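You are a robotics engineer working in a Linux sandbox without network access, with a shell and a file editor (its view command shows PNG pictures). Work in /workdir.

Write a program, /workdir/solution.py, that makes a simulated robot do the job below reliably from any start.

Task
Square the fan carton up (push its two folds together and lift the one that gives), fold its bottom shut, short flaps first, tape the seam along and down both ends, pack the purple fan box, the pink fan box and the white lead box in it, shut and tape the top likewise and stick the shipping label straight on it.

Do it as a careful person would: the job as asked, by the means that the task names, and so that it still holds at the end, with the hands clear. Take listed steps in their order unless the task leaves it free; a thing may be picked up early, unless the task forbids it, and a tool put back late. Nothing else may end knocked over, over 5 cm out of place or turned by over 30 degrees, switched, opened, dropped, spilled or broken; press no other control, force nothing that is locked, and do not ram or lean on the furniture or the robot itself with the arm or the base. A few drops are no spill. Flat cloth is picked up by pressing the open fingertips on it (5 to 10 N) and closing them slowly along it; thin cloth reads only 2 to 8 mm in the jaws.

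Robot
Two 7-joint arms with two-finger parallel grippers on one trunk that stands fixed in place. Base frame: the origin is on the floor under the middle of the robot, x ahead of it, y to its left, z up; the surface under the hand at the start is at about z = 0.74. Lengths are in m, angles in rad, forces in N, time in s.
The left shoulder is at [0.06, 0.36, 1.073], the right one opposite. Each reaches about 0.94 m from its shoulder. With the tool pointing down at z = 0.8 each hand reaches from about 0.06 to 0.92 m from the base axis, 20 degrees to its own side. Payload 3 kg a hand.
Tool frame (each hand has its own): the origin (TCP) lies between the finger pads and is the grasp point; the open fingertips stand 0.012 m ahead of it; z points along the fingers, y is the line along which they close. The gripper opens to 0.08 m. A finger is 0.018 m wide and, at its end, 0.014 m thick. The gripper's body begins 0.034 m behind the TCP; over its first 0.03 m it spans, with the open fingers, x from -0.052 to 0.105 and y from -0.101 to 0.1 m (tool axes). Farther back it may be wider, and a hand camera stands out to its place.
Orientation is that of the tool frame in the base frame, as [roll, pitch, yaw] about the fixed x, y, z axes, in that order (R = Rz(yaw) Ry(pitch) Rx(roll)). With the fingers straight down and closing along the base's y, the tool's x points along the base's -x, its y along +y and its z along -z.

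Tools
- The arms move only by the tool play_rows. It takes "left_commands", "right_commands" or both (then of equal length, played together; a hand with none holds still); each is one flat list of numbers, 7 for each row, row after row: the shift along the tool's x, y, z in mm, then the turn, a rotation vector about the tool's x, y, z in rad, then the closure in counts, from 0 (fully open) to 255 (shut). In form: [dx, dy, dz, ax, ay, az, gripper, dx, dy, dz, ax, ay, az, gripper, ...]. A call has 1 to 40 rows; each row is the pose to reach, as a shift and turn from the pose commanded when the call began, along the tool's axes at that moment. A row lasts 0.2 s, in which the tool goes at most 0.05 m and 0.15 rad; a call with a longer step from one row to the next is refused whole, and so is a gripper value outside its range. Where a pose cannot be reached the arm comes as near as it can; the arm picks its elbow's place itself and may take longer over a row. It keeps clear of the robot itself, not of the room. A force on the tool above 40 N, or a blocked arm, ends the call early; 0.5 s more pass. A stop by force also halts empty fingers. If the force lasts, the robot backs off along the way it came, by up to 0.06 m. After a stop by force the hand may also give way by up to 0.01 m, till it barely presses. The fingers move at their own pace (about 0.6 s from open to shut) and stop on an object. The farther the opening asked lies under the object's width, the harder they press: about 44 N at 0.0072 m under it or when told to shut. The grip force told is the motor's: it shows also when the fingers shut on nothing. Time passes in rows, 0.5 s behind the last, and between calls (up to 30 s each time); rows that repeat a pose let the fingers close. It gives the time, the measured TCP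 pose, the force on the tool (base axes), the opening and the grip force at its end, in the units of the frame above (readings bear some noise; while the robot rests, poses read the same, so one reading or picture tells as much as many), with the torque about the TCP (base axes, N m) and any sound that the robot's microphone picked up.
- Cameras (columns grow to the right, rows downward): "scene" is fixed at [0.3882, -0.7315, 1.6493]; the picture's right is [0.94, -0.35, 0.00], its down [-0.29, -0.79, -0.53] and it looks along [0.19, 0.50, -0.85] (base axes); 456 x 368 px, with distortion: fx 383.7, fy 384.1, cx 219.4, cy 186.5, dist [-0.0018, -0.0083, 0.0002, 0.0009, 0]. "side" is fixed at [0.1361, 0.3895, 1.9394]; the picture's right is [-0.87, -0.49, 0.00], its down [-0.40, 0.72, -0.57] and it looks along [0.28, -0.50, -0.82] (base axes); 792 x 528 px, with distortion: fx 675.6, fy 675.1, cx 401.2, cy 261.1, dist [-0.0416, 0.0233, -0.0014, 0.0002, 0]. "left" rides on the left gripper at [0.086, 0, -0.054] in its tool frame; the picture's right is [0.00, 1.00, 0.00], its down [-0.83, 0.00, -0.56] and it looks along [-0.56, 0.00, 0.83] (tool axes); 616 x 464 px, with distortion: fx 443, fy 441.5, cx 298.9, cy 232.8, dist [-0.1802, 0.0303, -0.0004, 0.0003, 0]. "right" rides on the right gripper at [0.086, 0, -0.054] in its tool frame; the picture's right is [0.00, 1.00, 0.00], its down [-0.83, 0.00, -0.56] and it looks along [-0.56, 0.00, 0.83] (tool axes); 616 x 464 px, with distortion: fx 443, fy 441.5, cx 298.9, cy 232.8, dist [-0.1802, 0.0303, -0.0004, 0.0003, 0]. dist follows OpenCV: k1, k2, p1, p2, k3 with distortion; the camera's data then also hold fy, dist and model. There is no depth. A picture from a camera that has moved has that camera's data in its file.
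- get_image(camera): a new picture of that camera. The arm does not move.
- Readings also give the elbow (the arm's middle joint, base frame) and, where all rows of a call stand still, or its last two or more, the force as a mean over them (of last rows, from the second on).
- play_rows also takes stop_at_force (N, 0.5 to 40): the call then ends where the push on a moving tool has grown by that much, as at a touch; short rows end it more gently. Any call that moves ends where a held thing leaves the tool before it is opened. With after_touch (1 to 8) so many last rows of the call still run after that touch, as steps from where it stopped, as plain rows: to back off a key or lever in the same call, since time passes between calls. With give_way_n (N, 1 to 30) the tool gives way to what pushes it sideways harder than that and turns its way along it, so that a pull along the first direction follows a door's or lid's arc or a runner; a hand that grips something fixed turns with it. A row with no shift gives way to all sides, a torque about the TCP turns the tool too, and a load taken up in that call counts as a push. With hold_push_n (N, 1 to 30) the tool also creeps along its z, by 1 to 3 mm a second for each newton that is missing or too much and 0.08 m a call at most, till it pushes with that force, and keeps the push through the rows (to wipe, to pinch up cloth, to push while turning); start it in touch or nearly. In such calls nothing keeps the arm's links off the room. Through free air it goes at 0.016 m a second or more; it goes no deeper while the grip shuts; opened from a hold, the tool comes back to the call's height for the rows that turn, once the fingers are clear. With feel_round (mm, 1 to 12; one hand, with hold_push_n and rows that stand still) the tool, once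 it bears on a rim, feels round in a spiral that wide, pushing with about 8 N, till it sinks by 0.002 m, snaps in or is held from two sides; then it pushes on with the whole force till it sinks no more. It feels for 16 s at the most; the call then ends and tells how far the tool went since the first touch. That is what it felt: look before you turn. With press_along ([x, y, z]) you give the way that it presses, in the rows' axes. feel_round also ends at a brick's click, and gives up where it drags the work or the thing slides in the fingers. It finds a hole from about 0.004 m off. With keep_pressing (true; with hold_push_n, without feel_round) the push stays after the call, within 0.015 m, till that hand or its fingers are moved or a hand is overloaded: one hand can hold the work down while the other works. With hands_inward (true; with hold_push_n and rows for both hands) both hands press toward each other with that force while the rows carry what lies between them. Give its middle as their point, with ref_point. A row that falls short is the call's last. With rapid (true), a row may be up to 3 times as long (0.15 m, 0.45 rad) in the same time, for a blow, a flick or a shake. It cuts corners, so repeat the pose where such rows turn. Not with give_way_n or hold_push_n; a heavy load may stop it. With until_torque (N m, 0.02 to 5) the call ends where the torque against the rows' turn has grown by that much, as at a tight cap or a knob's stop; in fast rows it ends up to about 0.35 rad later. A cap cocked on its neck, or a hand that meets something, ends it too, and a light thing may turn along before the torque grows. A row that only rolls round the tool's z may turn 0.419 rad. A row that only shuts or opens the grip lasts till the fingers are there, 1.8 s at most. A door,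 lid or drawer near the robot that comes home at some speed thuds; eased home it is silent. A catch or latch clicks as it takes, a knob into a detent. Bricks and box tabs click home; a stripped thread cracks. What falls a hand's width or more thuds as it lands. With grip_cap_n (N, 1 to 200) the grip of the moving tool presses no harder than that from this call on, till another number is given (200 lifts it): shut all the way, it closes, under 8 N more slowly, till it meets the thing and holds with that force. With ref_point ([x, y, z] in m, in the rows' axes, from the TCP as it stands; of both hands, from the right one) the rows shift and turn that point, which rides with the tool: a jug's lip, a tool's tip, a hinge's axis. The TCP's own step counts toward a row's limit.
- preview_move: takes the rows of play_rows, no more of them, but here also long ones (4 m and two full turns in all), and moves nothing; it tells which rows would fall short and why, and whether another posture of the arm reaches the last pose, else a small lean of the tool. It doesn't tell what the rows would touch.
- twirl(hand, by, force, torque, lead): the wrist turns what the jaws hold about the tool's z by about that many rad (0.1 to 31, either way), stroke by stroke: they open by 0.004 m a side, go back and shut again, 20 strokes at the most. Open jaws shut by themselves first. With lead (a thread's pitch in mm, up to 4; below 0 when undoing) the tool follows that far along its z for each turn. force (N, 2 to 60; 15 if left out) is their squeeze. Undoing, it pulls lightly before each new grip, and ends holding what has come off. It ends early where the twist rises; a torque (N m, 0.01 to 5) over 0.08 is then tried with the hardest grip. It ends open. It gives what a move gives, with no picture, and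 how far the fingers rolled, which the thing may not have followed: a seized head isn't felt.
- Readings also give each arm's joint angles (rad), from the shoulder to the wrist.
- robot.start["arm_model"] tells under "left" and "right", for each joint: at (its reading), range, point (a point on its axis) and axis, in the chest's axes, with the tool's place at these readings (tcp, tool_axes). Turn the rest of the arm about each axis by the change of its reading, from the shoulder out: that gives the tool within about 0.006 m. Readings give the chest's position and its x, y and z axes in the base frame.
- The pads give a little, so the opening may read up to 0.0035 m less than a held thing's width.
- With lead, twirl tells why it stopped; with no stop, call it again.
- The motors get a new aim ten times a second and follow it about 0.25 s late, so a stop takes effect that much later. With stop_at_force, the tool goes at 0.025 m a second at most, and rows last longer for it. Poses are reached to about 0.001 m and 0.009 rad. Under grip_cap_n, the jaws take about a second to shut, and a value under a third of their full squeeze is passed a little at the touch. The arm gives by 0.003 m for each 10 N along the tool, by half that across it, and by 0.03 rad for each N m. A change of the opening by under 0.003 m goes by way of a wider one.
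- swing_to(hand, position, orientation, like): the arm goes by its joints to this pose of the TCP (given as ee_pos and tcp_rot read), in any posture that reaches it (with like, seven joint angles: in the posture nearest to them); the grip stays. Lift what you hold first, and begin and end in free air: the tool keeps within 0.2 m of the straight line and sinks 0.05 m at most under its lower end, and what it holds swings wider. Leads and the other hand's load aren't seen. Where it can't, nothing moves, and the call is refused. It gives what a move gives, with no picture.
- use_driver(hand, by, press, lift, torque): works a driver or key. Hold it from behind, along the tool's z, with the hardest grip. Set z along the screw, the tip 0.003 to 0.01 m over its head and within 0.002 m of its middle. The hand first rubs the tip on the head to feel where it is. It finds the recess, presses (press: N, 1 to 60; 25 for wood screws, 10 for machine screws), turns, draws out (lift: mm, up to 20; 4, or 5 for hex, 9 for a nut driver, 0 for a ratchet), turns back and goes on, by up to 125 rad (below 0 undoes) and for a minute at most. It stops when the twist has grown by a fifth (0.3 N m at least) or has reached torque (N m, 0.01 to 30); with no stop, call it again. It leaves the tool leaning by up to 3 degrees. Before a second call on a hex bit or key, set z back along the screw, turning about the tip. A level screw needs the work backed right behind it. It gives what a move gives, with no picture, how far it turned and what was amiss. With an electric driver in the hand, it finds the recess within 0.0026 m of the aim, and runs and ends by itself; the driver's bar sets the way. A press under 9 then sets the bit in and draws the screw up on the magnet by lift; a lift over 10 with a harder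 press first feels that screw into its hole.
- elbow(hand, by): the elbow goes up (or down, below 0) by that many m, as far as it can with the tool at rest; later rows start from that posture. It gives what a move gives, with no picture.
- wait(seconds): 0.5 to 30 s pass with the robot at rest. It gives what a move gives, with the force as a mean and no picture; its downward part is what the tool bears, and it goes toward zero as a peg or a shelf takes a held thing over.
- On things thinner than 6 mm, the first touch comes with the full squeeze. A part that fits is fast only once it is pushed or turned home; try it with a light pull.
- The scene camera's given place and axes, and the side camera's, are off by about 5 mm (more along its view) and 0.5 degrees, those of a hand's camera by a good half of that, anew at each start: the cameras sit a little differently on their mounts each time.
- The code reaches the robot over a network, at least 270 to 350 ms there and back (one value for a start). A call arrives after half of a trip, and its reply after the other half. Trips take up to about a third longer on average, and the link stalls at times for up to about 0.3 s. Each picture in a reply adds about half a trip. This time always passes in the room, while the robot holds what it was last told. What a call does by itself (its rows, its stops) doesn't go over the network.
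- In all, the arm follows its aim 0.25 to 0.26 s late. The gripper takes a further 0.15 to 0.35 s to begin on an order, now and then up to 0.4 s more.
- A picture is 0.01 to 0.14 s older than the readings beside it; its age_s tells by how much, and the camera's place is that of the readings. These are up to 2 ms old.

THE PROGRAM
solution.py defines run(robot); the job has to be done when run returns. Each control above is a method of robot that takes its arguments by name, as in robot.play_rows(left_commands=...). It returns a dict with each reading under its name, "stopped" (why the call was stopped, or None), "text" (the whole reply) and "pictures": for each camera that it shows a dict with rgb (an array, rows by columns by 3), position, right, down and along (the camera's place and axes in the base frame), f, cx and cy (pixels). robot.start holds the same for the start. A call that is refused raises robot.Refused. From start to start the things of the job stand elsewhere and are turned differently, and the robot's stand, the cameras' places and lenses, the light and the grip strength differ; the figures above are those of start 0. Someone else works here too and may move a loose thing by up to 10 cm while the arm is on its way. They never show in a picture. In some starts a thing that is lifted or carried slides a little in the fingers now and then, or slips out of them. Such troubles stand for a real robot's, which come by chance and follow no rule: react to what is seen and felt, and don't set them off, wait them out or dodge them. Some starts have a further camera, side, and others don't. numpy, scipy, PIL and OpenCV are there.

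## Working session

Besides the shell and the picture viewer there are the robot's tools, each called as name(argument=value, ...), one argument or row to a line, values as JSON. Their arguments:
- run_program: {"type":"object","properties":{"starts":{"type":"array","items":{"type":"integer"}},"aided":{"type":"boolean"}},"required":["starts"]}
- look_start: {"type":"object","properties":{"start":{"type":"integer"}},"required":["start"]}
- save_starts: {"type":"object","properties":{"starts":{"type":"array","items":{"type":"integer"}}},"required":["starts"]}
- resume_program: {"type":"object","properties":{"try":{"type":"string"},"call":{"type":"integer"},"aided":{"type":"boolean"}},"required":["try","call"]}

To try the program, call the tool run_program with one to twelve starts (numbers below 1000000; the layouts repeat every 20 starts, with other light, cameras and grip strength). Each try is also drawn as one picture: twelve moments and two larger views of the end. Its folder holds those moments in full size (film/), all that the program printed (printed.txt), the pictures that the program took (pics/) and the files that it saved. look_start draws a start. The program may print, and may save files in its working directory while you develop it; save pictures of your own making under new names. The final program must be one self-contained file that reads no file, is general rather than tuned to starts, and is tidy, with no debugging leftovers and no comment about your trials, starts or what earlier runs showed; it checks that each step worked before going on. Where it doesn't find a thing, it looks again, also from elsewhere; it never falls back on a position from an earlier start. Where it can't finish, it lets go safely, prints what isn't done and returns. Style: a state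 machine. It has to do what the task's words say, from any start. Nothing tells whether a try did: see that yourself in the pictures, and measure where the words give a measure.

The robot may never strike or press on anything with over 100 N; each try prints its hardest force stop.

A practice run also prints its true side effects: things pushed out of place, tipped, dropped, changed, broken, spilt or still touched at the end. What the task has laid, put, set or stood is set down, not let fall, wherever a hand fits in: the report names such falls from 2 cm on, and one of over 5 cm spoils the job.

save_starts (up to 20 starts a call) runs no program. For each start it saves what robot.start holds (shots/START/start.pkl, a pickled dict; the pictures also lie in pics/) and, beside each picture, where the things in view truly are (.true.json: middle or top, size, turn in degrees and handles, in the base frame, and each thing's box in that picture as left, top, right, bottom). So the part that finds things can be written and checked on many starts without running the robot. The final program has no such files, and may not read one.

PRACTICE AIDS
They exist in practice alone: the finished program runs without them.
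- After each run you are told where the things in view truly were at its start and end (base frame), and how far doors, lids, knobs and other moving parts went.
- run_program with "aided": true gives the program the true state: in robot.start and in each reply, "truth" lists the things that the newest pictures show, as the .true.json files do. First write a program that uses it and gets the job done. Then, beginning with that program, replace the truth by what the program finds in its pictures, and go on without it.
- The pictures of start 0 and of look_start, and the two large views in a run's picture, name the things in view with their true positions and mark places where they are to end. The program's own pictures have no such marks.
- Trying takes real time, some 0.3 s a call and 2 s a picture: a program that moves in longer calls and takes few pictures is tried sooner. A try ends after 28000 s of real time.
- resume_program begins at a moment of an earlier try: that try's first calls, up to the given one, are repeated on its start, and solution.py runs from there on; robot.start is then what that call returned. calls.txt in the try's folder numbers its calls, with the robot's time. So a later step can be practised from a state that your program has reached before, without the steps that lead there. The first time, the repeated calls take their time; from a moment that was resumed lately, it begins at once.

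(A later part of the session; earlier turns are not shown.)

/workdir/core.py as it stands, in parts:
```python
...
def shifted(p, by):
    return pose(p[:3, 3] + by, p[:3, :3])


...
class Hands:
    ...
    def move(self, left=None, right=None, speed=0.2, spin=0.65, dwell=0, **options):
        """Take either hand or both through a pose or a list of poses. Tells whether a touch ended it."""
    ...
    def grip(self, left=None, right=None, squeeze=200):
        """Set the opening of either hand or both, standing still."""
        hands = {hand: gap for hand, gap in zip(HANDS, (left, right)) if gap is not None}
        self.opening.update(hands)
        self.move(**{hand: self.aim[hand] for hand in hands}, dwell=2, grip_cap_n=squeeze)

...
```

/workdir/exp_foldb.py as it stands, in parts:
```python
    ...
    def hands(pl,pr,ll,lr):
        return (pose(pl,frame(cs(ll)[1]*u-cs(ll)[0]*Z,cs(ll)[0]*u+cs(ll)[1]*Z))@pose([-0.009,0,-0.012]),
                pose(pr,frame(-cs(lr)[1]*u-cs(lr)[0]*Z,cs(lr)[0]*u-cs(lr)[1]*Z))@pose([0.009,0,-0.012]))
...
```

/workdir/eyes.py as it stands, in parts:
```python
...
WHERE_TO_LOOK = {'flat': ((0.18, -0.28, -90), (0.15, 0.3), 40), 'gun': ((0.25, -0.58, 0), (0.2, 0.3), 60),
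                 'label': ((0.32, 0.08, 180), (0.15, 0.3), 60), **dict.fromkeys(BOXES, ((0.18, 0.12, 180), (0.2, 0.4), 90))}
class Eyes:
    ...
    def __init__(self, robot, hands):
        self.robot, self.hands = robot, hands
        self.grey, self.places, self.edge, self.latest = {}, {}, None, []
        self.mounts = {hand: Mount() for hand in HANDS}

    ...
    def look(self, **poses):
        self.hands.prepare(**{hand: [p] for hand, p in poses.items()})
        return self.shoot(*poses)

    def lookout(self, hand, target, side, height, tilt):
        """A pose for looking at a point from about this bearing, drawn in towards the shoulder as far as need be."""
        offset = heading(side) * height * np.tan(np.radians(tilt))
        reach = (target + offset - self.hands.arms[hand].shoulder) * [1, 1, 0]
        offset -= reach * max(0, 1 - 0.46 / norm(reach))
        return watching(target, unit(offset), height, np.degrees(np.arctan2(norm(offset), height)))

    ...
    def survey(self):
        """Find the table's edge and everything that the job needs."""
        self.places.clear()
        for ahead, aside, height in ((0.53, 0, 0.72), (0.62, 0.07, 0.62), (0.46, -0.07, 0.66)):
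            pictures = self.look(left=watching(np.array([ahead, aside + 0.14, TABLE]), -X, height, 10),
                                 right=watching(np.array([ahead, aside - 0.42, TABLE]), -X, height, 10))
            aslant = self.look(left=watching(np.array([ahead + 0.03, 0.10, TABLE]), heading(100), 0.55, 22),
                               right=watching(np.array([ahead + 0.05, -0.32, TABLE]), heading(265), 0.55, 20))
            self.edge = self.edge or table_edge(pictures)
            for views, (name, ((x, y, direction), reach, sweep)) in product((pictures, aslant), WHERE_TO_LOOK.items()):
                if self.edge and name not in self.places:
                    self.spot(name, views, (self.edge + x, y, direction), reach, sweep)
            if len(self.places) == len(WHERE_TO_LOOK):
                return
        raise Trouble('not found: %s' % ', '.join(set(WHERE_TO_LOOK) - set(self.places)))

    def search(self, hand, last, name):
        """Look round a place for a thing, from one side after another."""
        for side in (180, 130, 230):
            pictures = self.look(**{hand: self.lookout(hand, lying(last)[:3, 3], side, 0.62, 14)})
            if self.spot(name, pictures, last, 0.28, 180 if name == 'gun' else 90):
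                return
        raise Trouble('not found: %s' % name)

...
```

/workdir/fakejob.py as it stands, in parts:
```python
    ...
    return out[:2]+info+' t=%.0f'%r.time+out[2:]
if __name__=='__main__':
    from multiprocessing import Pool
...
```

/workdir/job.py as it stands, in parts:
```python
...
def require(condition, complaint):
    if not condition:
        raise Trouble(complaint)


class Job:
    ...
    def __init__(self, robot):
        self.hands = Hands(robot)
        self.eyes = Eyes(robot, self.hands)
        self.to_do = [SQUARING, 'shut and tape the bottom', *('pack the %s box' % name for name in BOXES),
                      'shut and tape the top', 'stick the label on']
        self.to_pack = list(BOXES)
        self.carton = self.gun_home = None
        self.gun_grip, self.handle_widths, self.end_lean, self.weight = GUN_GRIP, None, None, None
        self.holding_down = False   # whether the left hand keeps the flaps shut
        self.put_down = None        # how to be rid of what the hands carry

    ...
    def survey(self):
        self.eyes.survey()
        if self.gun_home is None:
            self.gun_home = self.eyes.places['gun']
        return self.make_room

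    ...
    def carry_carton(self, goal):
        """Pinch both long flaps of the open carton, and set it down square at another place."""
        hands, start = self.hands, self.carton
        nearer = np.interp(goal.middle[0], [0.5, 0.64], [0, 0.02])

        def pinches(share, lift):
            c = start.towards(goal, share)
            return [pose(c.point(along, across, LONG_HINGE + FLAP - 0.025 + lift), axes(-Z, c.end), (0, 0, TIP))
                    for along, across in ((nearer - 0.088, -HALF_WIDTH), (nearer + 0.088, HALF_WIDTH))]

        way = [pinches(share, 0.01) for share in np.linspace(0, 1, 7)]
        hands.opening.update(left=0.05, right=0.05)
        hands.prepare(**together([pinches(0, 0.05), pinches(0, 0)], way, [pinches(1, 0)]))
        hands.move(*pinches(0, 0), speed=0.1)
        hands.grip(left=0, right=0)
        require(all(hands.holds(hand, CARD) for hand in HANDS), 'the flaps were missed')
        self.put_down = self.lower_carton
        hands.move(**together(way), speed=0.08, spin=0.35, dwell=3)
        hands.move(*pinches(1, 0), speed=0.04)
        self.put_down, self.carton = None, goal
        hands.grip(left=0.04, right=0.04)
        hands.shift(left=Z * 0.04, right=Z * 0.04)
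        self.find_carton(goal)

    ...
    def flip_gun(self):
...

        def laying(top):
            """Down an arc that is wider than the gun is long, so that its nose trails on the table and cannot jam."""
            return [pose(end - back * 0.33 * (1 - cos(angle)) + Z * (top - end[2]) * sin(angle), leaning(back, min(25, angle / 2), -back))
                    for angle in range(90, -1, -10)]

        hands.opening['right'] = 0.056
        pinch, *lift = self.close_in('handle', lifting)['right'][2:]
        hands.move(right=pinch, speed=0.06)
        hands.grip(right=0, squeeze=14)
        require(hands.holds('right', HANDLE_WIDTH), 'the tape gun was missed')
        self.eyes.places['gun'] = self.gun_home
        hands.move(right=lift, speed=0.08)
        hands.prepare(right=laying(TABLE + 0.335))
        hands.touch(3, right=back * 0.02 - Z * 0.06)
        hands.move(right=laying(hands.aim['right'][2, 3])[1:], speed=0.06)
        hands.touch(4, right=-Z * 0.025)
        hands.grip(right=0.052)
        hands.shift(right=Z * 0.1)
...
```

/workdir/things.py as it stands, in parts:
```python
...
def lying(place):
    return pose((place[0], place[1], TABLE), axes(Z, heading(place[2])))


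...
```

```bash
cd /workdir && cat > edit57.py <<'EOF'
def sub(f,a,b):
    s=open(f).read(); assert s.count(a)==1,(f,a,s.count(a)); open(f,'w').write(s.replace(a,b))
if __name__=='__main__':
    sub('eyes.py',"""        self.grey, self.places, self.edge, self.latest = {}, {}, None, []
""","""        self.grey, self.places, self.latest = {}, {}, []
        self.edge = self.gun_home = None    # the x of the table's edge; where the gun was first seen
""")
    sub('eyes.py',"""            if len(self.places) == len(WHERE_TO_LOOK):
                return
""","""            if len(self.places) == len(WHERE_TO_LOOK):
                self.gun_home = self.places['gun'] if self.gun_home is None else self.gun_home
                return
""")
    sub('eyes.py',"""        \"\"\"Look round a place for a thing, from one side after another.\"\"\"
        for side in (180, 130, 230):
            pictures = self.look(**{hand: self.lookout(hand, lying(last)[:3, 3], side, 0.62, 14)})
""","""        \"\"\"Look round a place for a thing, from one side after another, but not from near the wall beyond the gun.\"\"\"
        for side in (180, 130, 230):
            view = self.lookout(hand, lying(last)[:3, 3], side, 0.62, 14)
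            pictures = self.look(**{hand: shifted(view, Y * max(0, self.gun_home[1] - 0.04 - view[1, 3]))})
""")
    s=open('job.py').read()
    s=s.replace("""        self.eyes.survey()
        if self.gun_home is None:
            self.gun_home = self.eyes.places['gun']
""","""        self.eyes.survey()
""").replace("self.carton = self.gun_home = None","self.carton = None").replace('self.gun_home','self.eyes.gun_home')
    open('job.py','w').write(s)
    sub('job.py',"""        hands.move(right=pinch, speed=0.06)
        hands.grip(right=0, squeeze=14)
""","""        require(not hands.move(right=pinch, speed=0.025, stop_at_force=8), 'no room over the tape gun')
        hands.grip(right=0, squeeze=14)
""")
    s=open('core.py').read()
    open('core.py','w').write('''"""Squares a flat carton up, tapes its bottom, packs three boxes in it, tapes its top and labels it.

`run` steps through the states of `Job`. The job sees through `Eyes` and acts through `Hands`.
"""
'''+s)
EOF
python3 edit57.py && grep -n "gun_home" job.py eyes.py fakejob.py && cat fakejob.py | head -70
```

```text
job.py:431:            self.put_gun(self.eyes.gun_home)
job.py:556:        self.put_gun(self.eyes.gun_home)
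job.py:565:        if not self.holding_down and not alike(self.eyes.places['gun'], self.eyes.gun_home, 0.03, 15):
job.py:567:            self.put_gun(self.eyes.gun_home)
job.py:584:        end = np.array([self.eyes.edge + 0.07, self.eyes.gun_home[1] - 0.10, TABLE + 0.045])
job.py:603:        self.eyes.places['gun'] = self.eyes.gun_home
eyes.py:14:        self.edge = self.gun_home = None    # the x of the table's edge; where the gun was first seen
eyes.py:62:                self.gun_home = self.places['gun'] if self.gun_home is None else self.gun_home
eyes.py:70:            pictures = self.look(**{hand: shifted(view, Y * max(0, self.gun_home[1] - 0.04 - view[1, 3]))})
fakejob.py:57:            j.eyes.places['handle']=j.gun_home+(dx-.13,dy,da)
def require(*a): pass
NAMES=dict(purple='purple fan box',pink='pink fan box',white='white lead box',label='shipping label')
def truth_place(T,name):
    if name=='gun': g=T['red tape gun']; return np.array([*(np.array(g['centre'])+.035*heading(g['yaw'])+.009*heading(g['yaw']+90))[:2],g['yaw']])
    if name=='flat': c=T['fan carton']; return np.array([*(np.array(c['centre'])+.1*heading(c['yaw']))[:2],c['yaw']])
    t=T[NAMES[name]]; return np.array([*t['centre'][:2],180+wrap(t['yaw']+90-180,180)])
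Eyes.shoot=lambda s,*h:[None]
def _spot(s,name,*a):
    if sys._getframe(1).f_code.co_name=='check_standing': return False
    if name not in s.places: s.places[name]=truth_place(s.robot.T,name)
    return True
Eyes.spot=_spot; Eyes.unmoved=lambda *a:True
Eyes.handle_widths=lambda s:np.ones(3); Eyes.inside=lambda *a:True; Eyes.label_on=lambda *a:0; Job.rips=lambda s:9
class _P: tape_on=lambda s,p,q:np.ones(len(p),bool)
def _shoot(s,*h): s.latest=[_P()]; return s.latest
Eyes.shoot=_shoot
Shape.find=lambda s,p,g,*a:(np.array(g)*([1,1,1,1]+[0]*(len(g)-4)),1)
seam_of=lambda p,c:c
_prep=Hands.prepare
def prep(s,*a,**k):
    r=s.robot; r.transit=1
    if 'clear_of' in k: r.open=False
    try: _prep(s,*a,**k)
    finally: r.transit=0
    if os.environ.get('V'): print('   ',sys._getframe(1).f_code.co_name,list(k),r.report())
Hands.prepare=prep
Hands.bear=lambda s,*a,**k:0.0
def _feel(s,along,up,lean): s.hands.move(right=s.gun_pose(along,up,lean)); return np.sign(along)*(OUTER_LENGTH+ROLLER)
Job.feel_wall=_feel
_take,_put=Job.take_gun,Job.put_gun
def take(s): r=s.hands.robot; r.skip={'red tape gun'}; _take(s); r.gun=True; r.skip=set()
def put(s,place):
    r=s.hands.robot; r.skip={'red tape gun'}; _put(s,place); r.gun=False; r.skip=set(); r.obs['red tape gun']=(np.array([*place[:2],.769])-.035*heading(place[2])-.009*heading(place[2]+90),*r.obs['red tape gun'][1:])
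Job.take_gun,Job.put_gun=take,put
if os.environ.get('P'):
    _plan=Hands.plan
    def plan(s,*a,**k):
        r=_plan(s,*a,**k); f=sys._getframe(1)
        while not isinstance(f.f_locals.get('self'),Job): f=f.f_back
        print('      plan',f.f_code.co_name,f.f_lineno,{h:(v[1],round(v[2],2)) for h,v in r.items()}); return r
    Hands.plan=plan
def swept(f):
    def g(s,goal,*a):
        if s.carton.rim==goal.rim:
            o=s.footprints(); d=min(s.carton.towards(goal,t).room(o) for t in np.linspace(0,1,15)); s.hands.robot.note('CC',d,'sweep')
        return f(s,goal,*a)
    return g
Job.carry_carton=swept(Job.carry_carton); Job.carry_clamped=swept(Job.carry_clamped)
def one(n):
    global table_edge
    r=Fake(n); j=r.job=Job(r); table_edge=lambda p:r.T['edge']-.006; out='%2d'%n; st=j.survey; info=''; r.open=True
    if os.environ.get('TOP'):
        j.survey(); r.reset(); j.to_pack=[]; j.to_do=j.to_do[-2:]; [r.obs.pop(NAMES[b]) for b in BOXES]; j.carton=j.station(RIM_UPRIGHT); j.find_carton(j.carton); st=j.square; r.reset()
    if os.environ.get('FLIP'):
        j.survey(); j.carton=j.station(RIM_UPRIGHT); j.hands.park('left'); r.reset(); r.open=False; r.skip={'red tape gun'}; o=out
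        for dx,dy,da in((0,0,0),(-.04,-.06,-15)):
            j.eyes.places['handle']=j.gun_home+(dx-.13,dy,da)
            try: j.topple_gun(); j.flip_gun()
            except Trouble as e: o+=' TROUBLE %s'%e
            o+=' | '+r.report()
        return o
    while st:
        ph=st.__name__; r.skip=set()
        if ph=='pack': ph=j.to_pack[0]; r.obs.pop(NAMES[ph]); r.open=True
        if ph=='label': r.skip={'label feeder'}
        if ph=='stand_up': r.job=None
        try: st=st()
        except Trouble as e: out+='\n     %s TROUBLE %s'%(ph,e); break
        r.job=j
        p='%.2f,%.2f,%d'%tuple(j.carton.place[:3]) if j.carton else ''
```

```bash
cd /workdir && export OMP_NUM_THREADS=1 OPENBLAS_NUM_THREADS=1 && sed -i 's/j\.gun_home/j.eyes.gun_home/' fakejob.py && (FLIP=1 timeout 400 python3 fake.py 6 12 14 17 1 > v/f1.txt 2>&1 & timeout 500 python3 fake.py 1 9 > v/f2.txt 2>&1; wait; cat v/f1.txt v/f2.txt)
```

```text
 6 |  | rC -0.037 wall:h57@top577
12 |  | rC -0.059 wall:h26@top577
14 |  | rC -0.002 wall:h57@top577
17 | rE -0.090 [ 0.81 -0.68  0.91]@top577; rJ 0.000 j4@top577 | rJ 0.023 j7@fli605; rC -0.013 wall:h57@top577
 1 | rJ 0.000 j4@clo162; rC -0.060 wall:link5@fli601 | rE -0.003 [ 0.21 -0.51  0.86]@clo162; rJ 0.000 j4@clo162
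 1 sta:0.38,-0.17,221 squ:0.43,-0.06,234 L-66 tur:0.41,-0.12,180 squ:0.37,-0.04,242 L-66 fac:0.41,-0.12,180 t=1149
     fold_short: AA 0.018 l:h/knob@fol345
     fold_long: AA 0.020 l:wr/f7@fol377
     square: rJ 0.035 j4@car292
     fold_short: lJ 0.032 j4@fol337; AA 0.018 l:h/knob@fol345
     start_tape: rC 0.002 leaflet:link15@sta498
     label: rC 0.007 wall:h29@lab811
 9 sta:0.52,-0.31,221 squ:0.54,-0.21,198 L-60 tur:0.47,-0.27,180 squ:0.52,-0.22,202 L-54 t=1033
     stand_up: lC 0.000 white:h76@pla240
     check_standing: rC 0.007 carton:93@loo31
```

```bash
cd /workdir && cat core.py things.py sight.py eyes.py job.py > solution.py && python3 -m py_compile solution.py && (python3 -m pyflakes solution.py 2>&1 | head; true) && for f in core things sight eyes job; do cp $f.py bak/${f}_057.py; done && cp solution.py bak/solution_057.py && wc solution.py && grep -n "open(\|pickle\|truth" solution.py
```

```text
python3.13: No module named pyflakes
 1839 11424 98118 solution.py
```

run_program(
  starts=[304,307,309,310,311,316,318,319,301,314,317,306],
  aided=false,
)

```text
start 304: the program ran to its end; ended at 1787 s after 848 calls; force stops 6, the hardest at 46 N; side effects: none; picture: runs/057_start304/film.png
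truly, at the start (base frame, m): purple fan box middle [0.404, 0.074, 0.778], turned -90.0 degrees; fan carton inside top [0.403, -0.12, 0.843], turned -90.0 degrees; pink fan box middle [0.361, 0.295, 0.778], turned -160.0 degrees; white lead box middle [0.529, 0.243, 0.76], turned -3.0 degrees; shipping label middle [0.568, 0.11, 0.815], turned -90.0 degrees; label feeder middle [0.594, 0.11, 0.777], turned -90.0 degrees; red scrap tray middle [0.548, 0.425, 0.755], turned -90.0 degrees; new impeller middle [0.423, 0.465, 0.752], turned -90.0 degrees; fan carton back wall middle [0.448, -0.32, 0.753], turned to 178.0 degrees (shut 90.0, open 0.0); fan carton back top flap middle [0.549, -0.32, 0.753], turned to 0.0 degrees (shut 90.0, open 0.0); fan carton left wall middle [0.448, -0.1, 0.749], turned to 2.0 degrees (shut 90.0, open 0.0); fan carton left top flap middle [0.545, -0.1, 0.749], turned to 0.0 degrees (shut 90.0, open 0.0); fan carton front top flap middle [0.549, -0.12, 0.742], turned to 0.0 degrees (shut 90.0, open 0.0); fan carton right wall middle [0.448, -0.34, 0.745], turned to 2.0 degrees (shut 90.0, open 0.0); fan carton right top flap middle [0.545, -0.34, 0.745], turned to -0.0 degrees (shut 90.0, open 0.0); fan carton back bottom flap middle [0.347, -0.32, 0.753], turned to 0.0 degrees (shut 90.0, open 0.0)
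truly, at the end (base frame, m): fan carton middle [0.304, 0.02, 0.792], turned 64.0 degrees; purple fan box middle [0.432, 0.059, 0.785], turned -114.0 degrees; fan carton inside top [0.396, -0.025, 0.748], turned 64.0 degrees; pink fan box middle [0.358, -0.103, 0.785], turned -113.0 degrees; white lead box middle [0.397, -0.022, 0.763], turned 66.0 degrees; shipping label middle [0.568, 0.11, 0.815], turned -90.0 degrees; fan carton right top flap middle [0.43, 0.041, 0.839], turned to 89.7 degrees (shut 90.0, open 0.0); red tape gun middle [0.37, -0.443, 0.784], turned 11.0 degrees; fan carton right wall middle [0.451, 0.087, 0.792], turned to 88.2 degrees (shut 90.0, open 0.0); label feeder middle [0.594, 0.11, 0.777], turned -90.0 degrees; red scrap tray middle [0.548, 0.425, 0.755], turned -90.0 degrees; fan carton back top flap middle [0.444, -0.042, 0.846], turned to 86.3 degrees (shut 90.0, open 0.0); fan carton front top flap middle [0.35, -0.003, 0.843], turned to 89.5 degrees (shut 90.0, open 0.0)
truly, parts that move: fan carton back wall turns from 90 (shut) to 0 (open) degrees: 178 at the start, 45 to 178 on the way, 91.8 at the end; fan carton back top flap turns from 90 (shut) to 0 (open) degrees: 0 at the start, -16.8 to 90.2 on the way, 86.3 at the end; fan carton left wall turns from 90 (shut) to 0 (open) degrees: 2 at the start, 2 to 135 on the way, 88.2 at the end; fan carton left top flap turns from 90 (shut) to 0 (open) degrees: 0 at the start, 0 to 96.4 on the way, 89.8 at the end; fan carton front top flap turns from 90 (shut) to 0 (open) degrees: 0 at the start, -0.6 to 90.2 on the way, 89.5 at the end; fan carton right wall turns from 90 (shut) to 0 (open) degrees: 2 at the start, 2 to 135 on the way, 88.2 at the end; fan carton right top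 flap turns from 90 (shut) to 0 (open) degrees: -0 at the start, -0 to 94.9 on the way, 89.7 at the end; fan carton back bottom flap turns from 90 (shut) to 0 (open) degrees: 0 at the start, -17.3 to 90.2 on the way, 90 at the end
survey
make_room
stand_up
check_standing
square
fold_short
fold_long
fetch_gun
start_tape
run_tape
end_tape
return_gun
check_tape
turn_over
check_turned
pack
check_box
pack
check_box
pack
check_box
square
fold_short
fold_long
fetch_gun
start_tape
run_tape
end_tape
  end_tape failed: a move was cut short: stopped in row 2 (right hand): the force on the tool passed its limit at 44 N (the readings are from after the stop); the commanded pose is now the measured one
recover_gun
check_tape
fetch_gun
start_tape
run_tape
end_tape
  end_tape failed: a move was cut short: stopped in row 2 (right hand): the force on the tool passed its limit at 44 N (the readings are from after the stop); the commanded pose is now the measured one
recover_gun
check_tape
fetch_gun
start_tape
run_tape
end_tape
  end_tape failed: a move was cut short: stopped in row 2 (right hand): the force on the tool passed its limit at 45 N (the readings are from after the stop); the commanded pose is now the measured one
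recover_gun
check_tape
fetch_gun
start_tape
run_tape
end_tape
  end_tape failed: a move was cut short: stopped in row 3 (right hand): the force on the tool passed its limit at 44 N (the readings are from after the stop); the commanded pose is now the measured one
recover_gun
check_tape
fetch_gun
start_tape
run_tape
end_tape
  end_tape failed: a move was cut short: stopped in row 2 (right hand): the force on the tool passed its limit at 46 N (the readings are from after the stop); the commanded pose is now the measured one
recover_gun
check_tape
fetch_gun
start_tape
run_tape
end_tape
  end_tape failed: a move was cut short: stopped in row 2 (right hand): the force on the tool passed its limit at 45 N (the readings are from after the stop); the commanded pose is now the measured one
recover_gun
check_tape
fetch_gun
start_tape
  start_tape failed: a move was cut short: stopped in row 10 (right hand): the held thing left the tool; the commanded pose is now the measured one
recover_gun
recover_gun
Not done: shut and tape the top; stick the label on.

start 307: the program ran to its end; ended at 1277 s after 523 calls; force stops 0; side effects: none; picture: runs/057_start307/film.png
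truly, at the start (base frame, m): fan carton middle [0.448, -0.07, 0.742], turned -90.0 degrees; purple fan box middle [0.385, 0.188, 0.778], turned -90.0 degrees; fan carton inside top [0.403, -0.07, 0.843], turned -90.0 degrees; pink fan box middle [0.343, 0.3, 0.778], turned -71.0 degrees; white lead box middle [0.398, 0.109, 0.76], turned -89.0 degrees; shipping label middle [0.568, 0.16, 0.815], turned -90.0 degrees; label feeder middle [0.594, 0.16, 0.777], turned -90.0 degrees; red scrap tray middle [0.548, 0.475, 0.755], turned -90.0 degrees; new impeller middle [0.423, 0.515, 0.752], turned -90.0 degrees; fan carton back top flap middle [0.549, -0.27, 0.753], turned to 0.0 degrees (shut 90.0, open 0.0); leaflet middle [0.787, -0.19, 0.873], turned -90.0 degrees; fan carton back wall middle [0.448, -0.27, 0.753], turned to 178.0 degrees (shut 90.0, open 0.0); fan carton left top flap middle [0.545, -0.05, 0.749], turned to 0.0 degrees (shut 90.0, open 0.0); fan carton front top flap middle [0.549, -0.07, 0.742], turned to 0.0 degrees (shut 90.0, open 0.0); fan carton left wall middle [0.448, -0.05, 0.749], turned to 2.0 degrees (shut 90.0, open 0.0); fan carton back bottom flap middle [0.347, -0.27, 0.753], turned to 0.0 degrees (shut 90.0, open 0.0)
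truly, at the end (base frame, m): fan carton middle [0.453, -0.018, 0.792], turned 0.0 degrees; purple fan box middle [0.546, -0.115, 0.785], turned 1.0 degrees; fan carton inside top [0.453, -0.12, 0.748], turned 0.0 degrees; pink fan box middle [0.368, -0.121, 0.785], turned 3.0 degrees; white lead box middle [0.456, -0.115, 0.765], turned 2.0 degrees; shipping label middle [0.451, -0.071, 0.846], turned -92.0 degrees; fan carton front top flap middle [0.453, -0.069, 0.843], turned to 90.0 degrees (shut 90.0, open 0.0); fan carton back top flap middle [0.459, -0.171, 0.843], turned to 89.7 degrees (shut 90.0, open 0.0); fan carton left top flap middle [0.385, -0.118, 0.839], turned to 89.8 degrees (shut 90.0, open 0.0); fan carton right top flap middle [0.527, -0.121, 0.839], turned to 89.8 degrees (shut 90.0, open 0.0); fan carton back wall middle [0.459, -0.222, 0.792], turned to 91.8 degrees (shut 90.0, open 0.0); fan carton left wall middle [0.334, -0.12, 0.792], turned to 88.2 degrees (shut 90.0, open 0.0)
truly, parts that move: fan carton back top flap turns from 90 (shut) to 0 (open) degrees: 0 at the start, -17.5 to 90.2 on the way, 89.7 at the end; fan carton back wall turns from 90 (shut) to 0 (open) degrees: 178 at the start, 45 to 178 on the way, 91.8 at the end; fan carton left top flap turns from 90 (shut) to 0 (open) degrees: 0 at the start, 0 to 94.9 on the way, 89.8 at the end; fan carton front top flap turns from 90 (shut) to 0 (open) degrees: 0 at the start, -0.9 to 90.2 on the way, 90 at the end; fan carton left wall turns from 90 (shut) to 0 (open) degrees: 2 at the start, 2 to 135 on the way, 88.2 at the end; fan carton back bottom flap turns from 90 (shut) to 0 (open) degrees: 0 at the start, -14.7 to 90.2 on the way, 90 at the end; fan carton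 right wall turns from 90 (shut) to 0 (open) degrees: 2 at the start, 2 to 135 on the way, 88.2 at the end; fan carton left bottom flap turns from 90 (shut) to 0 (open) degrees: 0 at the start, 0 to 96.5 on the way, 89.8 at the end
survey
make_room
stand_up
check_standing
square
fold_short
fold_long
fetch_gun
start_tape
run_tape
end_tape
return_gun
check_tape
turn_over
check_turned
pack
check_box
pack
check_box
pack
check_box
square
fold_short
fold_long
fetch_gun
start_tape
run_tape
end_tape
return_gun
check_tape
face_feeder
label
press_label
check_label
All done.

start 309: the program ran to its end; ended at 1464 s after 657 calls; force stops 2, the hardest at 41 N; side effects: none; picture: runs/057_start309/film.png
truly, at the start (base frame, m): fan carton middle [0.487, -0.208, 0.742], turned -88.0 degrees; purple fan box middle [0.495, 0.035, 0.778], turned -87.0 degrees; fan carton inside top [0.442, -0.21, 0.843], turned -88.0 degrees; pink fan box middle [0.57, 0.172, 0.778], turned -108.0 degrees; white lead box middle [0.435, -0.042, 0.76], turned -85.0 degrees; shipping label middle [0.662, 0.004, 0.815], turned -89.0 degrees; label feeder middle [0.688, 0.005, 0.777], turned -89.0 degrees; fan carton left wall middle [0.486, -0.188, 0.749], turned to 2.0 degrees (shut 90.0, open 0.0); fan carton left top flap middle [0.584, -0.185, 0.749], turned to 0.0 degrees (shut 90.0, open 0.0); fan carton front top flap middle [0.588, -0.205, 0.742], turned to 0.0 degrees (shut 90.0, open 0.0); fan carton back wall middle [0.494, -0.408, 0.753], turned to 178.0 degrees (shut 90.0, open 0.0); fan carton back top flap middle [0.595, -0.404, 0.753], turned to 0.0 degrees (shut 90.0, open 0.0); red scrap tray middle [0.648, 0.325, 0.755], turned -90.0 degrees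; fan carton left bottom flap middle [0.389, -0.192, 0.749], turned to 0.0 degrees (shut 90.0, open 0.0); new impeller middle [0.523, 0.365, 0.752], turned -90.0 degrees; fan carton front bottom flap middle [0.386, -0.212, 0.742], turned to 0.0 degrees (shut 90.0, open 0.0)
truly, at the end (base frame, m): fan carton middle [0.494, -0.124, 0.792], turned 24.0 degrees; purple fan box middle [0.618, -0.178, 0.785], turned 23.0 degrees; fan carton inside top [0.534, -0.217, 0.748], turned 24.0 degrees; pink fan box middle [0.456, -0.253, 0.785], turned -153.0 degrees; white lead box middle [0.536, -0.214, 0.763], turned 25.0 degrees; shipping label middle [0.512, -0.174, 0.845], turned -65.0 degrees; fan carton back top flap middle [0.56, -0.262, 0.844], turned to 89.0 degrees (shut 90.0, open 0.0); fan carton left top flap middle [0.471, -0.243, 0.839], turned to 89.8 degrees (shut 90.0, open 0.0); fan carton front top flap middle [0.514, -0.17, 0.843], turned to 89.9 degrees (shut 90.0, open 0.0); fan carton right top flap middle [0.603, -0.189, 0.839], turned to 89.8 degrees (shut 90.0, open 0.0); fan carton back wall middle [0.58, -0.308, 0.792], turned to 91.6 degrees (shut 90.0, open 0.0); fan carton left wall middle [0.425, -0.265, 0.792], turned to 88.4 degrees (shut 90.0, open 0.0)
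truly, parts that move: fan carton left wall turns from 90 (shut) to 0 (open) degrees: 2 at the start, 2 to 135 on the way, 88.4 at the end; fan carton left top flap turns from 90 (shut) to 0 (open) degrees: 0 at the start, 0 to 95.2 on the way, 89.8 at the end; fan carton front top flap turns from 90 (shut) to 0 (open) degrees: 0 at the start, -0.6 to 90.2 on the way, 89.9 at the end; fan carton back wall turns from 90 (shut) to 0 (open) degrees: 178 at the start, 45 to 178 on the way, 91.6 at the end; fan carton back top flap turns from 90 (shut) to 0 (open) degrees: 0 at the start, -17.7 to 90.2 on the way, 89 at the end; fan carton left bottom flap turns from 90 (shut) to 0 (open) degrees: 0 at the start, 0 to 95.6 on the way, 89.8 at the end; fan carton front bottom flap turns from 90 (shut) to 0 (open) degrees: 0 at the start, -0.6 to 90.2 on the way, 90 at the end; fan carton back bottom flap turns from 90 (shut) to 0 (open) degrees: 0 at the start, -14.4 to 90.2 on the way, 90 at the end
survey
make_room
stand_up
check_standing
square
fold_short
fold_long
fetch_gun
start_tape
run_tape
end_tape
return_gun
check_tape
turn_over
check_turned
pack
check_box
pack
check_box
pack
check_box
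square
fold_short
fold_long
fetch_gun
start_tape
run_tape
end_tape
  end_tape failed: a move was cut short: stopped in row 2 (right hand): the force on the tool passed its limit at 41 N (the readings are from after the stop); the commanded pose is now the measured one
recover_gun
check_tape
fetch_gun
start_tape
run_tape
end_tape
  end_tape failed: a move was cut short: stopped in row 2 (right hand): the force on the tool passed its limit at 41 N (the readings are from after the stop); the commanded pose is now the measured one
recover_gun
check_tape
fetch_gun
start_tape
run_tape
end_tape
return_gun
check_tape
face_feeder
label
press_label
check_label
All done.

start 310: the program ran to its end; ended at 1171 s after 491 calls; force stops 0; side effects: none; picture: runs/057_start310/film.png
truly, at the start (base frame, m): fan carton middle [0.502, -0.131, 0.742], turned -81.0 degrees; purple fan box middle [0.472, 0.169, 0.778], turned -99.0 degrees; fan carton inside top [0.458, -0.138, 0.843], turned -81.0 degrees; pink fan box middle [0.513, 0.273, 0.778], turned -79.0 degrees; white lead box middle [0.578, 0.066, 0.76], turned -109.0 degrees; shipping label middle [0.693, 0.102, 0.815], turned -78.0 degrees; fan carton back wall middle [0.532, -0.329, 0.753], turned to 178.0 degrees (shut 90.0, open 0.0); fan carton back top flap middle [0.633, -0.313, 0.753], turned to 0.0 degrees (shut 90.0, open 0.0); fan carton back bottom flap middle [0.432, -0.344, 0.753], turned to 0.0 degrees (shut 90.0, open 0.0); fan carton left wall middle [0.499, -0.111, 0.749], turned to 2.0 degrees (shut 90.0, open 0.0); fan carton front top flap middle [0.602, -0.116, 0.742], turned to 0.0 degrees (shut 90.0, open 0.0); fan carton left top flap middle [0.595, -0.097, 0.749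], turned to 0.0 degrees (shut 90.0, open 0.0); leaflet middle [0.845, -0.263, 0.873], turned -91.0 degrees; red scrap tray middle [0.648, 0.425, 0.755], turned -90.0 degrees; fan carton front bottom flap middle [0.402, -0.146, 0.742], turned to 0.0 degrees (shut 90.0, open 0.0); fan carton left bottom flap middle [0.403, -0.126, 0.749], turned to 0.0 degrees (shut 90.0, open 0.0)
truly, at the end (base frame, m): fan carton middle [0.485, -0.048, 0.792], turned 24.0 degrees; purple fan box middle [0.608, -0.098, 0.785], turned -154.0 degrees; fan carton inside top [0.526, -0.141, 0.748], turned 24.0 degrees; pink fan box middle [0.448, -0.176, 0.785], turned 25.0 degrees; white lead box middle [0.529, -0.138, 0.763], turned 25.0 degrees; shipping label middle [0.505, -0.1, 0.845], turned -67.0 degrees; fan carton front top flap middle [0.505, -0.095, 0.843], turned to 90.1 degrees (shut 90.0, open 0.0); fan carton back top flap middle [0.553, -0.186, 0.843], turned to 89.6 degrees (shut 90.0, open 0.0); fan carton left top flap middle [0.463, -0.168, 0.839], turned to 89.8 degrees (shut 90.0, open 0.0); fan carton right top flap middle [0.595, -0.113, 0.839], turned to 89.8 degrees (shut 90.0, open 0.0); fan carton back wall middle [0.573, -0.232, 0.792], turned to 91.8 degrees (shut 90.0, open 0.0); fan carton left wall middle [0.418, -0.19, 0.792], turned to 88.2 degrees (shut 90.0, open 0.0)
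truly, parts that move: fan carton back wall turns from 90 (shut) to 0 (open) degrees: 178 at the start, 45 to 178 on the way, 91.8 at the end; fan carton back top flap turns from 90 (shut) to 0 (open) degrees: 0 at the start, -18 to 90.2 on the way, 89.6 at the end; fan carton back bottom flap turns from 90 (shut) to 0 (open) degrees: 0 at the start, -16.9 to 90.2 on the way, 90 at the end; fan carton left wall turns from 90 (shut) to 0 (open) degrees: 2 at the start, 2 to 135 on the way, 88.2 at the end; fan carton front top flap turns from 90 (shut) to 0 (open) degrees: 0 at the start, -0.9 to 90.2 on the way, 90.1 at the end; fan carton left top flap turns from 90 (shut) to 0 (open) degrees: 0 at the start, 0 to 95.2 on the way, 89.8 at the end; fan carton front bottom flap turns from 90 (shut) to 0 (open) degrees: 0 at the start, -0.3 to 90.2 on the way, 90 at the end; fan carton left bottom flap turns from 90 (shut) to 0 (open) degrees: 0 at the start, 0 to 95.5 on the way, 89.8 at the end
survey
make_room
stand_up
check_standing
square
fold_short
fold_long
fetch_gun
start_tape
run_tape
end_tape
return_gun
check_tape
turn_over
check_turned
pack
check_box
pack
check_box
pack
check_box
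square
fold_short
fold_long
fetch_gun
start_tape
run_tape
end_tape
return_gun
check_tape
face_feeder
label
press_label
check_label
All done.

start 311: the program ran to its end; ended at 1170 s after 508 calls; force stops 0; side effects: none; picture: runs/057_start311/film.png
truly, at the start (base frame, m): fan carton middle [0.496, -0.134, 0.742], turned -73.0 degrees; purple fan box middle [0.485, 0.164, 0.778], turned 102.0 degrees; fan carton inside top [0.454, -0.147, 0.843], turned -73.0 degrees; pink fan box middle [0.56, 0.289, 0.778], turned 89.0 degrees; white lead box middle [0.457, 0.057, 0.76], turned -85.0 degrees; shipping label middle [0.693, 0.118, 0.815], turned -127.0 degrees; fan carton back top flap middle [0.651, -0.297, 0.753], turned to 0.0 degrees (shut 90.0, open 0.0); fan carton back wall middle [0.554, -0.326, 0.753], turned to 178.0 degrees (shut 90.0, open 0.0); leaflet middle [0.889, -0.274, 0.873], turned -94.0 degrees; fan carton front top flap middle [0.594, -0.105, 0.742], turned to 0.0 degrees (shut 90.0, open 0.0); fan carton left top flap middle [0.584, -0.087, 0.749], turned to 0.0 degrees (shut 90.0, open 0.0); fan carton back bottom flap middle [0.457, -0.355, 0.753], turned to 0.0 degrees (shut 90.0, open 0.0); fan carton left wall middle [0.491, -0.115, 0.749], turned to 2.0 degrees (shut 90.0, open 0.0); label feeder middle [0.714, 0.102, 0.777], turned -127.0 degrees; fan carton front bottom flap middle [0.399, -0.163, 0.742], turned to 0.0 degrees (shut 90.0, open 0.0); new impeller middle [0.523, 0.465, 0.752], turned -90.0 degrees
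truly, at the end (base frame, m): fan carton middle [0.477, -0.018, 0.792], turned 0.0 degrees; purple fan box middle [0.568, -0.116, 0.785], turned -176.0 degrees; fan carton inside top [0.476, -0.12, 0.748], turned 0.0 degrees; pink fan box middle [0.39, -0.117, 0.785], turned 179.0 degrees; white lead box middle [0.48, -0.118, 0.763], turned 2.0 degrees; shipping label middle [0.467, -0.07, 0.845], turned -90.0 degrees; fan carton back top flap middle [0.482, -0.171, 0.843], turned to 89.6 degrees (shut 90.0, open 0.0); fan carton front top flap middle [0.477, -0.069, 0.843], turned to 90.0 degrees (shut 90.0, open 0.0); fan carton left top flap middle [0.408, -0.118, 0.839], turned to 89.8 degrees (shut 90.0, open 0.0); fan carton right top flap middle [0.551, -0.121, 0.839], turned to 89.8 degrees (shut 90.0, open 0.0); fan carton back wall middle [0.482, -0.222, 0.792], turned to 91.8 degrees (shut 90.0, open 0.0); fan carton left wall middle [0.358, -0.12, 0.792], turned to 88.2 degrees (shut 90.0, open 0.0)
truly, parts that move: fan carton back top flap turns from 90 (shut) to 0 (open) degrees: 0 at the start, -16.6 to 90.2 on the way, 89.6 at the end; fan carton back wall turns from 90 (shut) to 0 (open) degrees: 178 at the start, 45 to 178 on the way, 91.8 at the end; fan carton front top flap turns from 90 (shut) to 0 (open) degrees: 0 at the start, -0.4 to 90.2 on the way, 90 at the end; fan carton left top flap turns from 90 (shut) to 0 (open) degrees: 0 at the start, -0.1 to 94.7 on the way, 89.8 at the end; fan carton back bottom flap turns from 90 (shut) to 0 (open) degrees: 0 at the start, -17.6 to 90.2 on the way, 90 at the end; fan carton left wall turns from 90 (shut) to 0 (open) degrees: 2 at the start, 2 to 135 on the way, 88.2 at the end; fan carton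 front bottom flap turns from 90 (shut) to 0 (open) degrees: 0 at the start, -0.1 to 90.2 on the way, 90 at the end; fan carton right bottom flap turns from 90 (shut) to 0 (open) degrees: -0 at the start, -0 to 96.6 on the way, 89.8 at the end
survey
make_room
stand_up
check_standing
square
fold_short
fold_long
fetch_gun
start_tape
run_tape
end_tape
return_gun
check_tape
turn_over
check_turned
pack
check_box
pack
check_box
pack
check_box
square
fold_short
fold_long
fetch_gun
start_tape
run_tape
end_tape
return_gun
check_tape
face_feeder
label
press_label
check_label
All done.

start 316: the program ran to its end; ended at 1207 s after 509 calls; force stops 0; side effects: none; picture: runs/057_start316/film.png
truly, at the start (base frame, m): fan carton middle [0.588, -0.162, 0.742], turned -96.0 degrees; purple fan box middle [0.513, 0.154, 0.778], turned -87.0 degrees; fan carton inside top [0.543, -0.157, 0.843], turned -96.0 degrees; pink fan box middle [0.537, 0.317, 0.778], turned -81.0 degrees; white lead box middle [0.489, 0.045, 0.76], turned -64.0 degrees; shipping label middle [0.714, 0.074, 0.815], turned -91.0 degrees; fan carton left bottom flap middle [0.493, -0.132, 0.749], turned to 0.0 degrees (shut 90.0, open 0.0); fan carton left wall middle [0.59, -0.142, 0.749], turned to 2.0 degrees (shut 90.0, open 0.0); fan carton front bottom flap middle [0.487, -0.152, 0.742], turned to 0.0 degrees (shut 90.0, open 0.0); fan carton back wall middle [0.568, -0.361, 0.753], turned to 178.0 degrees (shut 90.0, open 0.0); fan carton back bottom flap middle [0.467, -0.351, 0.753], turned to 0.0 degrees (shut 90.0, open 0.0); fan carton right bottom flap middle [0.469, -0.371, 0.745], turned to -0.0 degrees (shut 90.0, open 0.0); fan carton right wall middle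 [0.566, -0.381, 0.745], turned to 2.0 degrees (shut 90.0, open 0.0); fan carton left top flap middle [0.687, -0.152, 0.749], turned to 0.0 degrees (shut 90.0, open 0.0); fan carton front top flap middle [0.689, -0.172, 0.742], turned to 0.0 degrees (shut 90.0, open 0.0); fan carton back top flap middle [0.669, -0.371, 0.753], turned to 0.0 degrees (shut 90.0, open 0.0)
truly, at the end (base frame, m): fan carton middle [0.498, -0.052, 0.792], turned 23.0 degrees; purple fan box middle [0.621, -0.104, 0.785], turned 25.0 degrees; fan carton inside top [0.537, -0.146, 0.748], turned 23.0 degrees; pink fan box middle [0.457, -0.178, 0.785], turned 22.0 degrees; white lead box middle [0.54, -0.146, 0.763], turned 24.0 degrees; shipping label middle [0.516, -0.104, 0.845], turned -67.0 degrees; fan carton back top flap middle [0.562, -0.191, 0.843], turned to 89.6 degrees (shut 90.0, open 0.0); fan carton front top flap middle [0.518, -0.099, 0.843], turned to 90.0 degrees (shut 90.0, open 0.0); fan carton left top flap middle [0.474, -0.171, 0.839], turned to 89.8 degrees (shut 90.0, open 0.0); fan carton right top flap middle [0.606, -0.119, 0.839], turned to 89.8 degrees (shut 90.0, open 0.0); fan carton back wall middle [0.581, -0.238, 0.792], turned to 91.5 degrees (shut 90.0, open 0.0); fan carton left wall middle [0.427, -0.192, 0.792], turned to 88.5 degrees (shut 90.0, open 0.0)
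truly, parts that move: fan carton left bottom flap turns from 90 (shut) to 0 (open) degrees: 0 at the start, 0 to 95.6 on the way, 89.8 at the end; fan carton left wall turns from 90 (shut) to 0 (open) degrees: 2 at the start, 2 to 135 on the way, 88.5 at the end; fan carton front bottom flap turns from 90 (shut) to 0 (open) degrees: 0 at the start, 0 to 90.2 on the way, 90 at the end; fan carton back wall turns from 90 (shut) to 0 (open) degrees: 178 at the start, 45 to 178 on the way, 91.5 at the end; fan carton back bottom flap turns from 90 (shut) to 0 (open) degrees: 0 at the start, -18.1 to 90.2 on the way, 90 at the end; fan carton right bottom flap turns from 90 (shut) to 0 (open) degrees: -0 at the start, -0 to 95 on the way, 89.8 at the end; fan carton right wall turns from 90 (shut) to 0 (open) degrees: 2 at the start, 2 to 135 on the way, 88.5 at the end; fan carton left top flap turns from 90 (shut) to 0 (open) degrees: 0 at the start, 0 to 95.7 on the way, 89.8 at the end
survey
make_room
stand_up
check_standing
square
fold_short
fold_long
fetch_gun
start_tape
run_tape
end_tape
return_gun
check_tape
turn_over
check_turned
pack
check_box
pack
check_box
pack
check_box
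square
fold_short
fold_long
fetch_gun
start_tape
run_tape
end_tape
return_gun
check_tape
face_feeder
label
press_label
check_label
All done.

start 318: the program ran to its end; ended at 711 s after 378 calls; force stops 0; side effects: pk gun on the floor; picture: runs/057_start318/film.png
truly, at the start (base frame, m): fan carton middle [0.609, -0.168, 0.742], turned -99.0 degrees; purple fan box middle [0.529, 0.094, 0.778], turned -85.0 degrees; fan carton inside top [0.565, -0.161, 0.843], turned -99.0 degrees; pink fan box middle [0.525, 0.248, 0.778], turned 111.0 degrees; white lead box middle [0.631, 0.012, 0.76], turned -84.0 degrees; shipping label middle [0.759, 0.04, 0.815], turned -107.0 degrees; fan carton back bottom flap middle [0.478, -0.35, 0.753], turned to 0.0 degrees (shut 90.0, open 0.0); fan carton back wall middle [0.579, -0.365, 0.753], turned to 178.0 degrees (shut 90.0, open 0.0); fan carton right bottom flap middle [0.479, -0.37, 0.745], turned to -0.0 degrees (shut 90.0, open 0.0); fan carton front bottom flap middle [0.509, -0.152, 0.742], turned to 0.0 degrees (shut 90.0, open 0.0); fan carton left bottom flap middle [0.516, -0.133, 0.749], turned to 0.0 degrees (shut 90.0, open 0.0); fan carton left wall middle [0.612, -0.148, 0.749], turned to 2.0 degrees (shut 90.0, open 0.0); fan carton back top flap middle [0.679, -0.38, 0.753], turned to 0.0 degrees (shut 90.0, open 0.0); fan carton left top flap middle [0.708, -0.162, 0.749], turned to 0.0 degrees (shut 90.0, open 0.0); fan carton front top flap middle [0.709, -0.183, 0.742], turned to 0.0 degrees (shut 90.0, open 0.0); label feeder middle [0.784, 0.032, 0.777], turned -107.0 degrees
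truly, at the end (base frame, m): fan carton middle [0.496, -0.072, 0.891], turned -156.0 degrees; purple fan box middle [0.529, 0.094, 0.778], turned -85.0 degrees; fan carton inside top [0.538, -0.165, 0.936], turned -156.0 degrees; pink fan box middle [0.525, 0.248, 0.778], turned 111.0 degrees; white lead box middle [0.631, 0.012, 0.76], turned -84.0 degrees; shipping label middle [0.759, 0.04, 0.815], turned -107.0 degrees; fan carton back bottom flap middle [0.558, -0.223, 0.973], turned to 53.1 degrees (shut 90.0, open 0.0); fan carton right bottom flap middle [0.471, -0.197, 0.939], turned to 89.0 degrees (shut 90.0, open 0.0); fan carton back wall middle [0.575, -0.26, 0.891], turned to 91.6 degrees (shut 90.0, open 0.0); fan carton right wall middle [0.424, -0.216, 0.891], turned to 88.4 degrees (shut 90.0, open 0.0); fan carton front bottom flap middle [0.512, -0.109, 0.973], turned to 53.1 degrees (shut 90.0, open 0.0); fan carton left bottom flap middle [0.6, -0.135, 0.939], turned to 89.0 degrees (shut 90.0, open 0.0); new impeller middle [0.573, 0.415, 0.752], turned -90.0 degrees; fan carton left wall middle [0.646, -0.116, 0.891], turned to 88.4 degrees (shut 90.0, open 0.0)
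truly, parts that move: fan carton back bottom flap turns from 90 (shut) to 0 (open) degrees: 0 at the start, -17.6 to 90.2 on the way, 53.1 at the end; fan carton back wall turns from 90 (shut) to 0 (open) degrees: 178 at the start, 45 to 178 on the way, 91.6 at the end; fan carton right bottom flap turns from 90 (shut) to 0 (open) degrees: -0 at the start, -0 to 95.3 on the way, 89 at the end; fan carton front bottom flap turns from 90 (shut) to 0 (open) degrees: 0 at the start, -0.2 to 90.2 on the way, 53.1 at the end; fan carton left bottom flap turns from 90 (shut) to 0 (open) degrees: 0 at the start, 0 to 96.3 on the way, 89 at the end; fan carton left wall turns from 90 (shut) to 0 (open) degrees: 2 at the start, 2 to 135 on the way, 88.4 at the end; fan carton back top flap turns from 90 (shut) to 0 (open) degrees: 0 at the start, -0.2 to 5.6 on the way, 0.8 at the end; fan carton left top flap turns from 90 (shut) to 0 (open) degrees: 0 at the start, 0 to 0 on the way, 0 at the end
survey
make_room
stand_up
check_standing
square
fold_short
fold_long
fetch_gun
start_tape
  start_tape failed: a move was cut short: stopped in row 10 (right hand): the held thing left the tool; the commanded pose is now the measured one
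recover_gun
  recover_gun failed: not found: handle
check_tape
fetch_gun
  fetch_gun failed: not found: gun
recover_gun
  recover_gun failed: not found: handle
check_tape
fetch_gun
  fetch_gun failed: not found: gun
recover_gun
  recover_gun failed: not found: handle
check_tape
fetch_gun
  fetch_gun failed: not found: gun
recover_gun
  recover_gun failed: not found: handle
check_tape
fetch_gun
  fetch_gun failed: not found: gun
recover_gun
  recover_gun failed: not found: handle
check_tape
fetch_gun
  fetch_gun failed: not found: gun
recover_gun
  recover_gun failed: not found: handle
check_tape
fetch_gun
  fetch_gun failed: not found: gun
recover_gun
  recover_gun failed: not found: handle
check_tape
fetch_gun
  fetch_gun failed: not found: gun
recover_gun
  recover_gun failed: not found: handle
check_tape
Not done: shut and tape the bottom; pack the purple box; pack the pink box; pack the white box; shut and tape the top; stick the label on.

start 319: the program ran to its end; ended at 1234 s after 522 calls; force stops 0; side effects: none; picture: runs/057_start319/film.png
truly, at the start (base frame, m): fan carton middle [0.36, -0.174, 0.742], turned -97.0 degrees; purple fan box middle [0.347, 0.076, 0.778], turned -90.0 degrees; fan carton inside top [0.316, -0.168, 0.843], turned -97.0 degrees; pink fan box middle [0.322, 0.283, 0.778], turned -129.0 degrees; white lead box middle [0.365, 0.009, 0.76], turned -89.0 degrees; shipping label middle [0.548, 0.062, 0.815], turned -90.0 degrees; leaflet middle [0.718, -0.316, 0.873], turned -89.0 degrees; label feeder middle [0.574, 0.062, 0.777], turned -90.0 degrees; red scrap tray middle [0.498, 0.375, 0.755], turned -90.0 degrees; fan carton back top flap middle [0.437, -0.384, 0.753], turned to 0.0 degrees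 (shut 90.0, open 0.0); fan carton right top flap middle [0.43, -0.404, 0.745], turned to -0.0 degrees (shut 90.0, open 0.0); fan carton front top flap middle [0.461, -0.186, 0.742], turned to 0.0 degrees (shut 90.0, open 0.0); new impeller middle [0.373, 0.415, 0.752], turned -90.0 degrees; fan carton left top flap middle [0.459, -0.165, 0.749], turned to 0.0 degrees (shut 90.0, open 0.0); red tape gun middle [0.412, -0.587, 0.769], turned 32.0 degrees; fan carton back wall middle [0.336, -0.372, 0.753], turned to 178.0 degrees (shut 90.0, open 0.0)
truly, at the end (base frame, m): fan carton middle [0.41, -0.062, 0.792], turned 0.0 degrees; fan carton inside top [0.41, -0.164, 0.748], turned 0.0 degrees; white lead box middle [0.413, -0.161, 0.763], turned 1.0 degrees; shipping label middle [0.403, -0.114, 0.845], turned -91.0 degrees; fan carton back top flap middle [0.416, -0.215, 0.843], turned to 89.6 degrees (shut 90.0, open 0.0); fan carton front top flap middle [0.41, -0.112, 0.843], turned to 90.0 degrees (shut 90.0, open 0.0); fan carton left top flap middle [0.342, -0.162, 0.839], turned to 89.8 degrees (shut 90.0, open 0.0); fan carton right top flap middle [0.484, -0.165, 0.839], turned to 89.8 degrees (shut 90.0, open 0.0); fan carton back wall middle [0.416, -0.265, 0.792], turned to 91.8 degrees (shut 90.0, open 0.0); fan carton left wall middle [0.291, -0.163, 0.792], turned to 88.2 degrees (shut 90.0, open 0.0)
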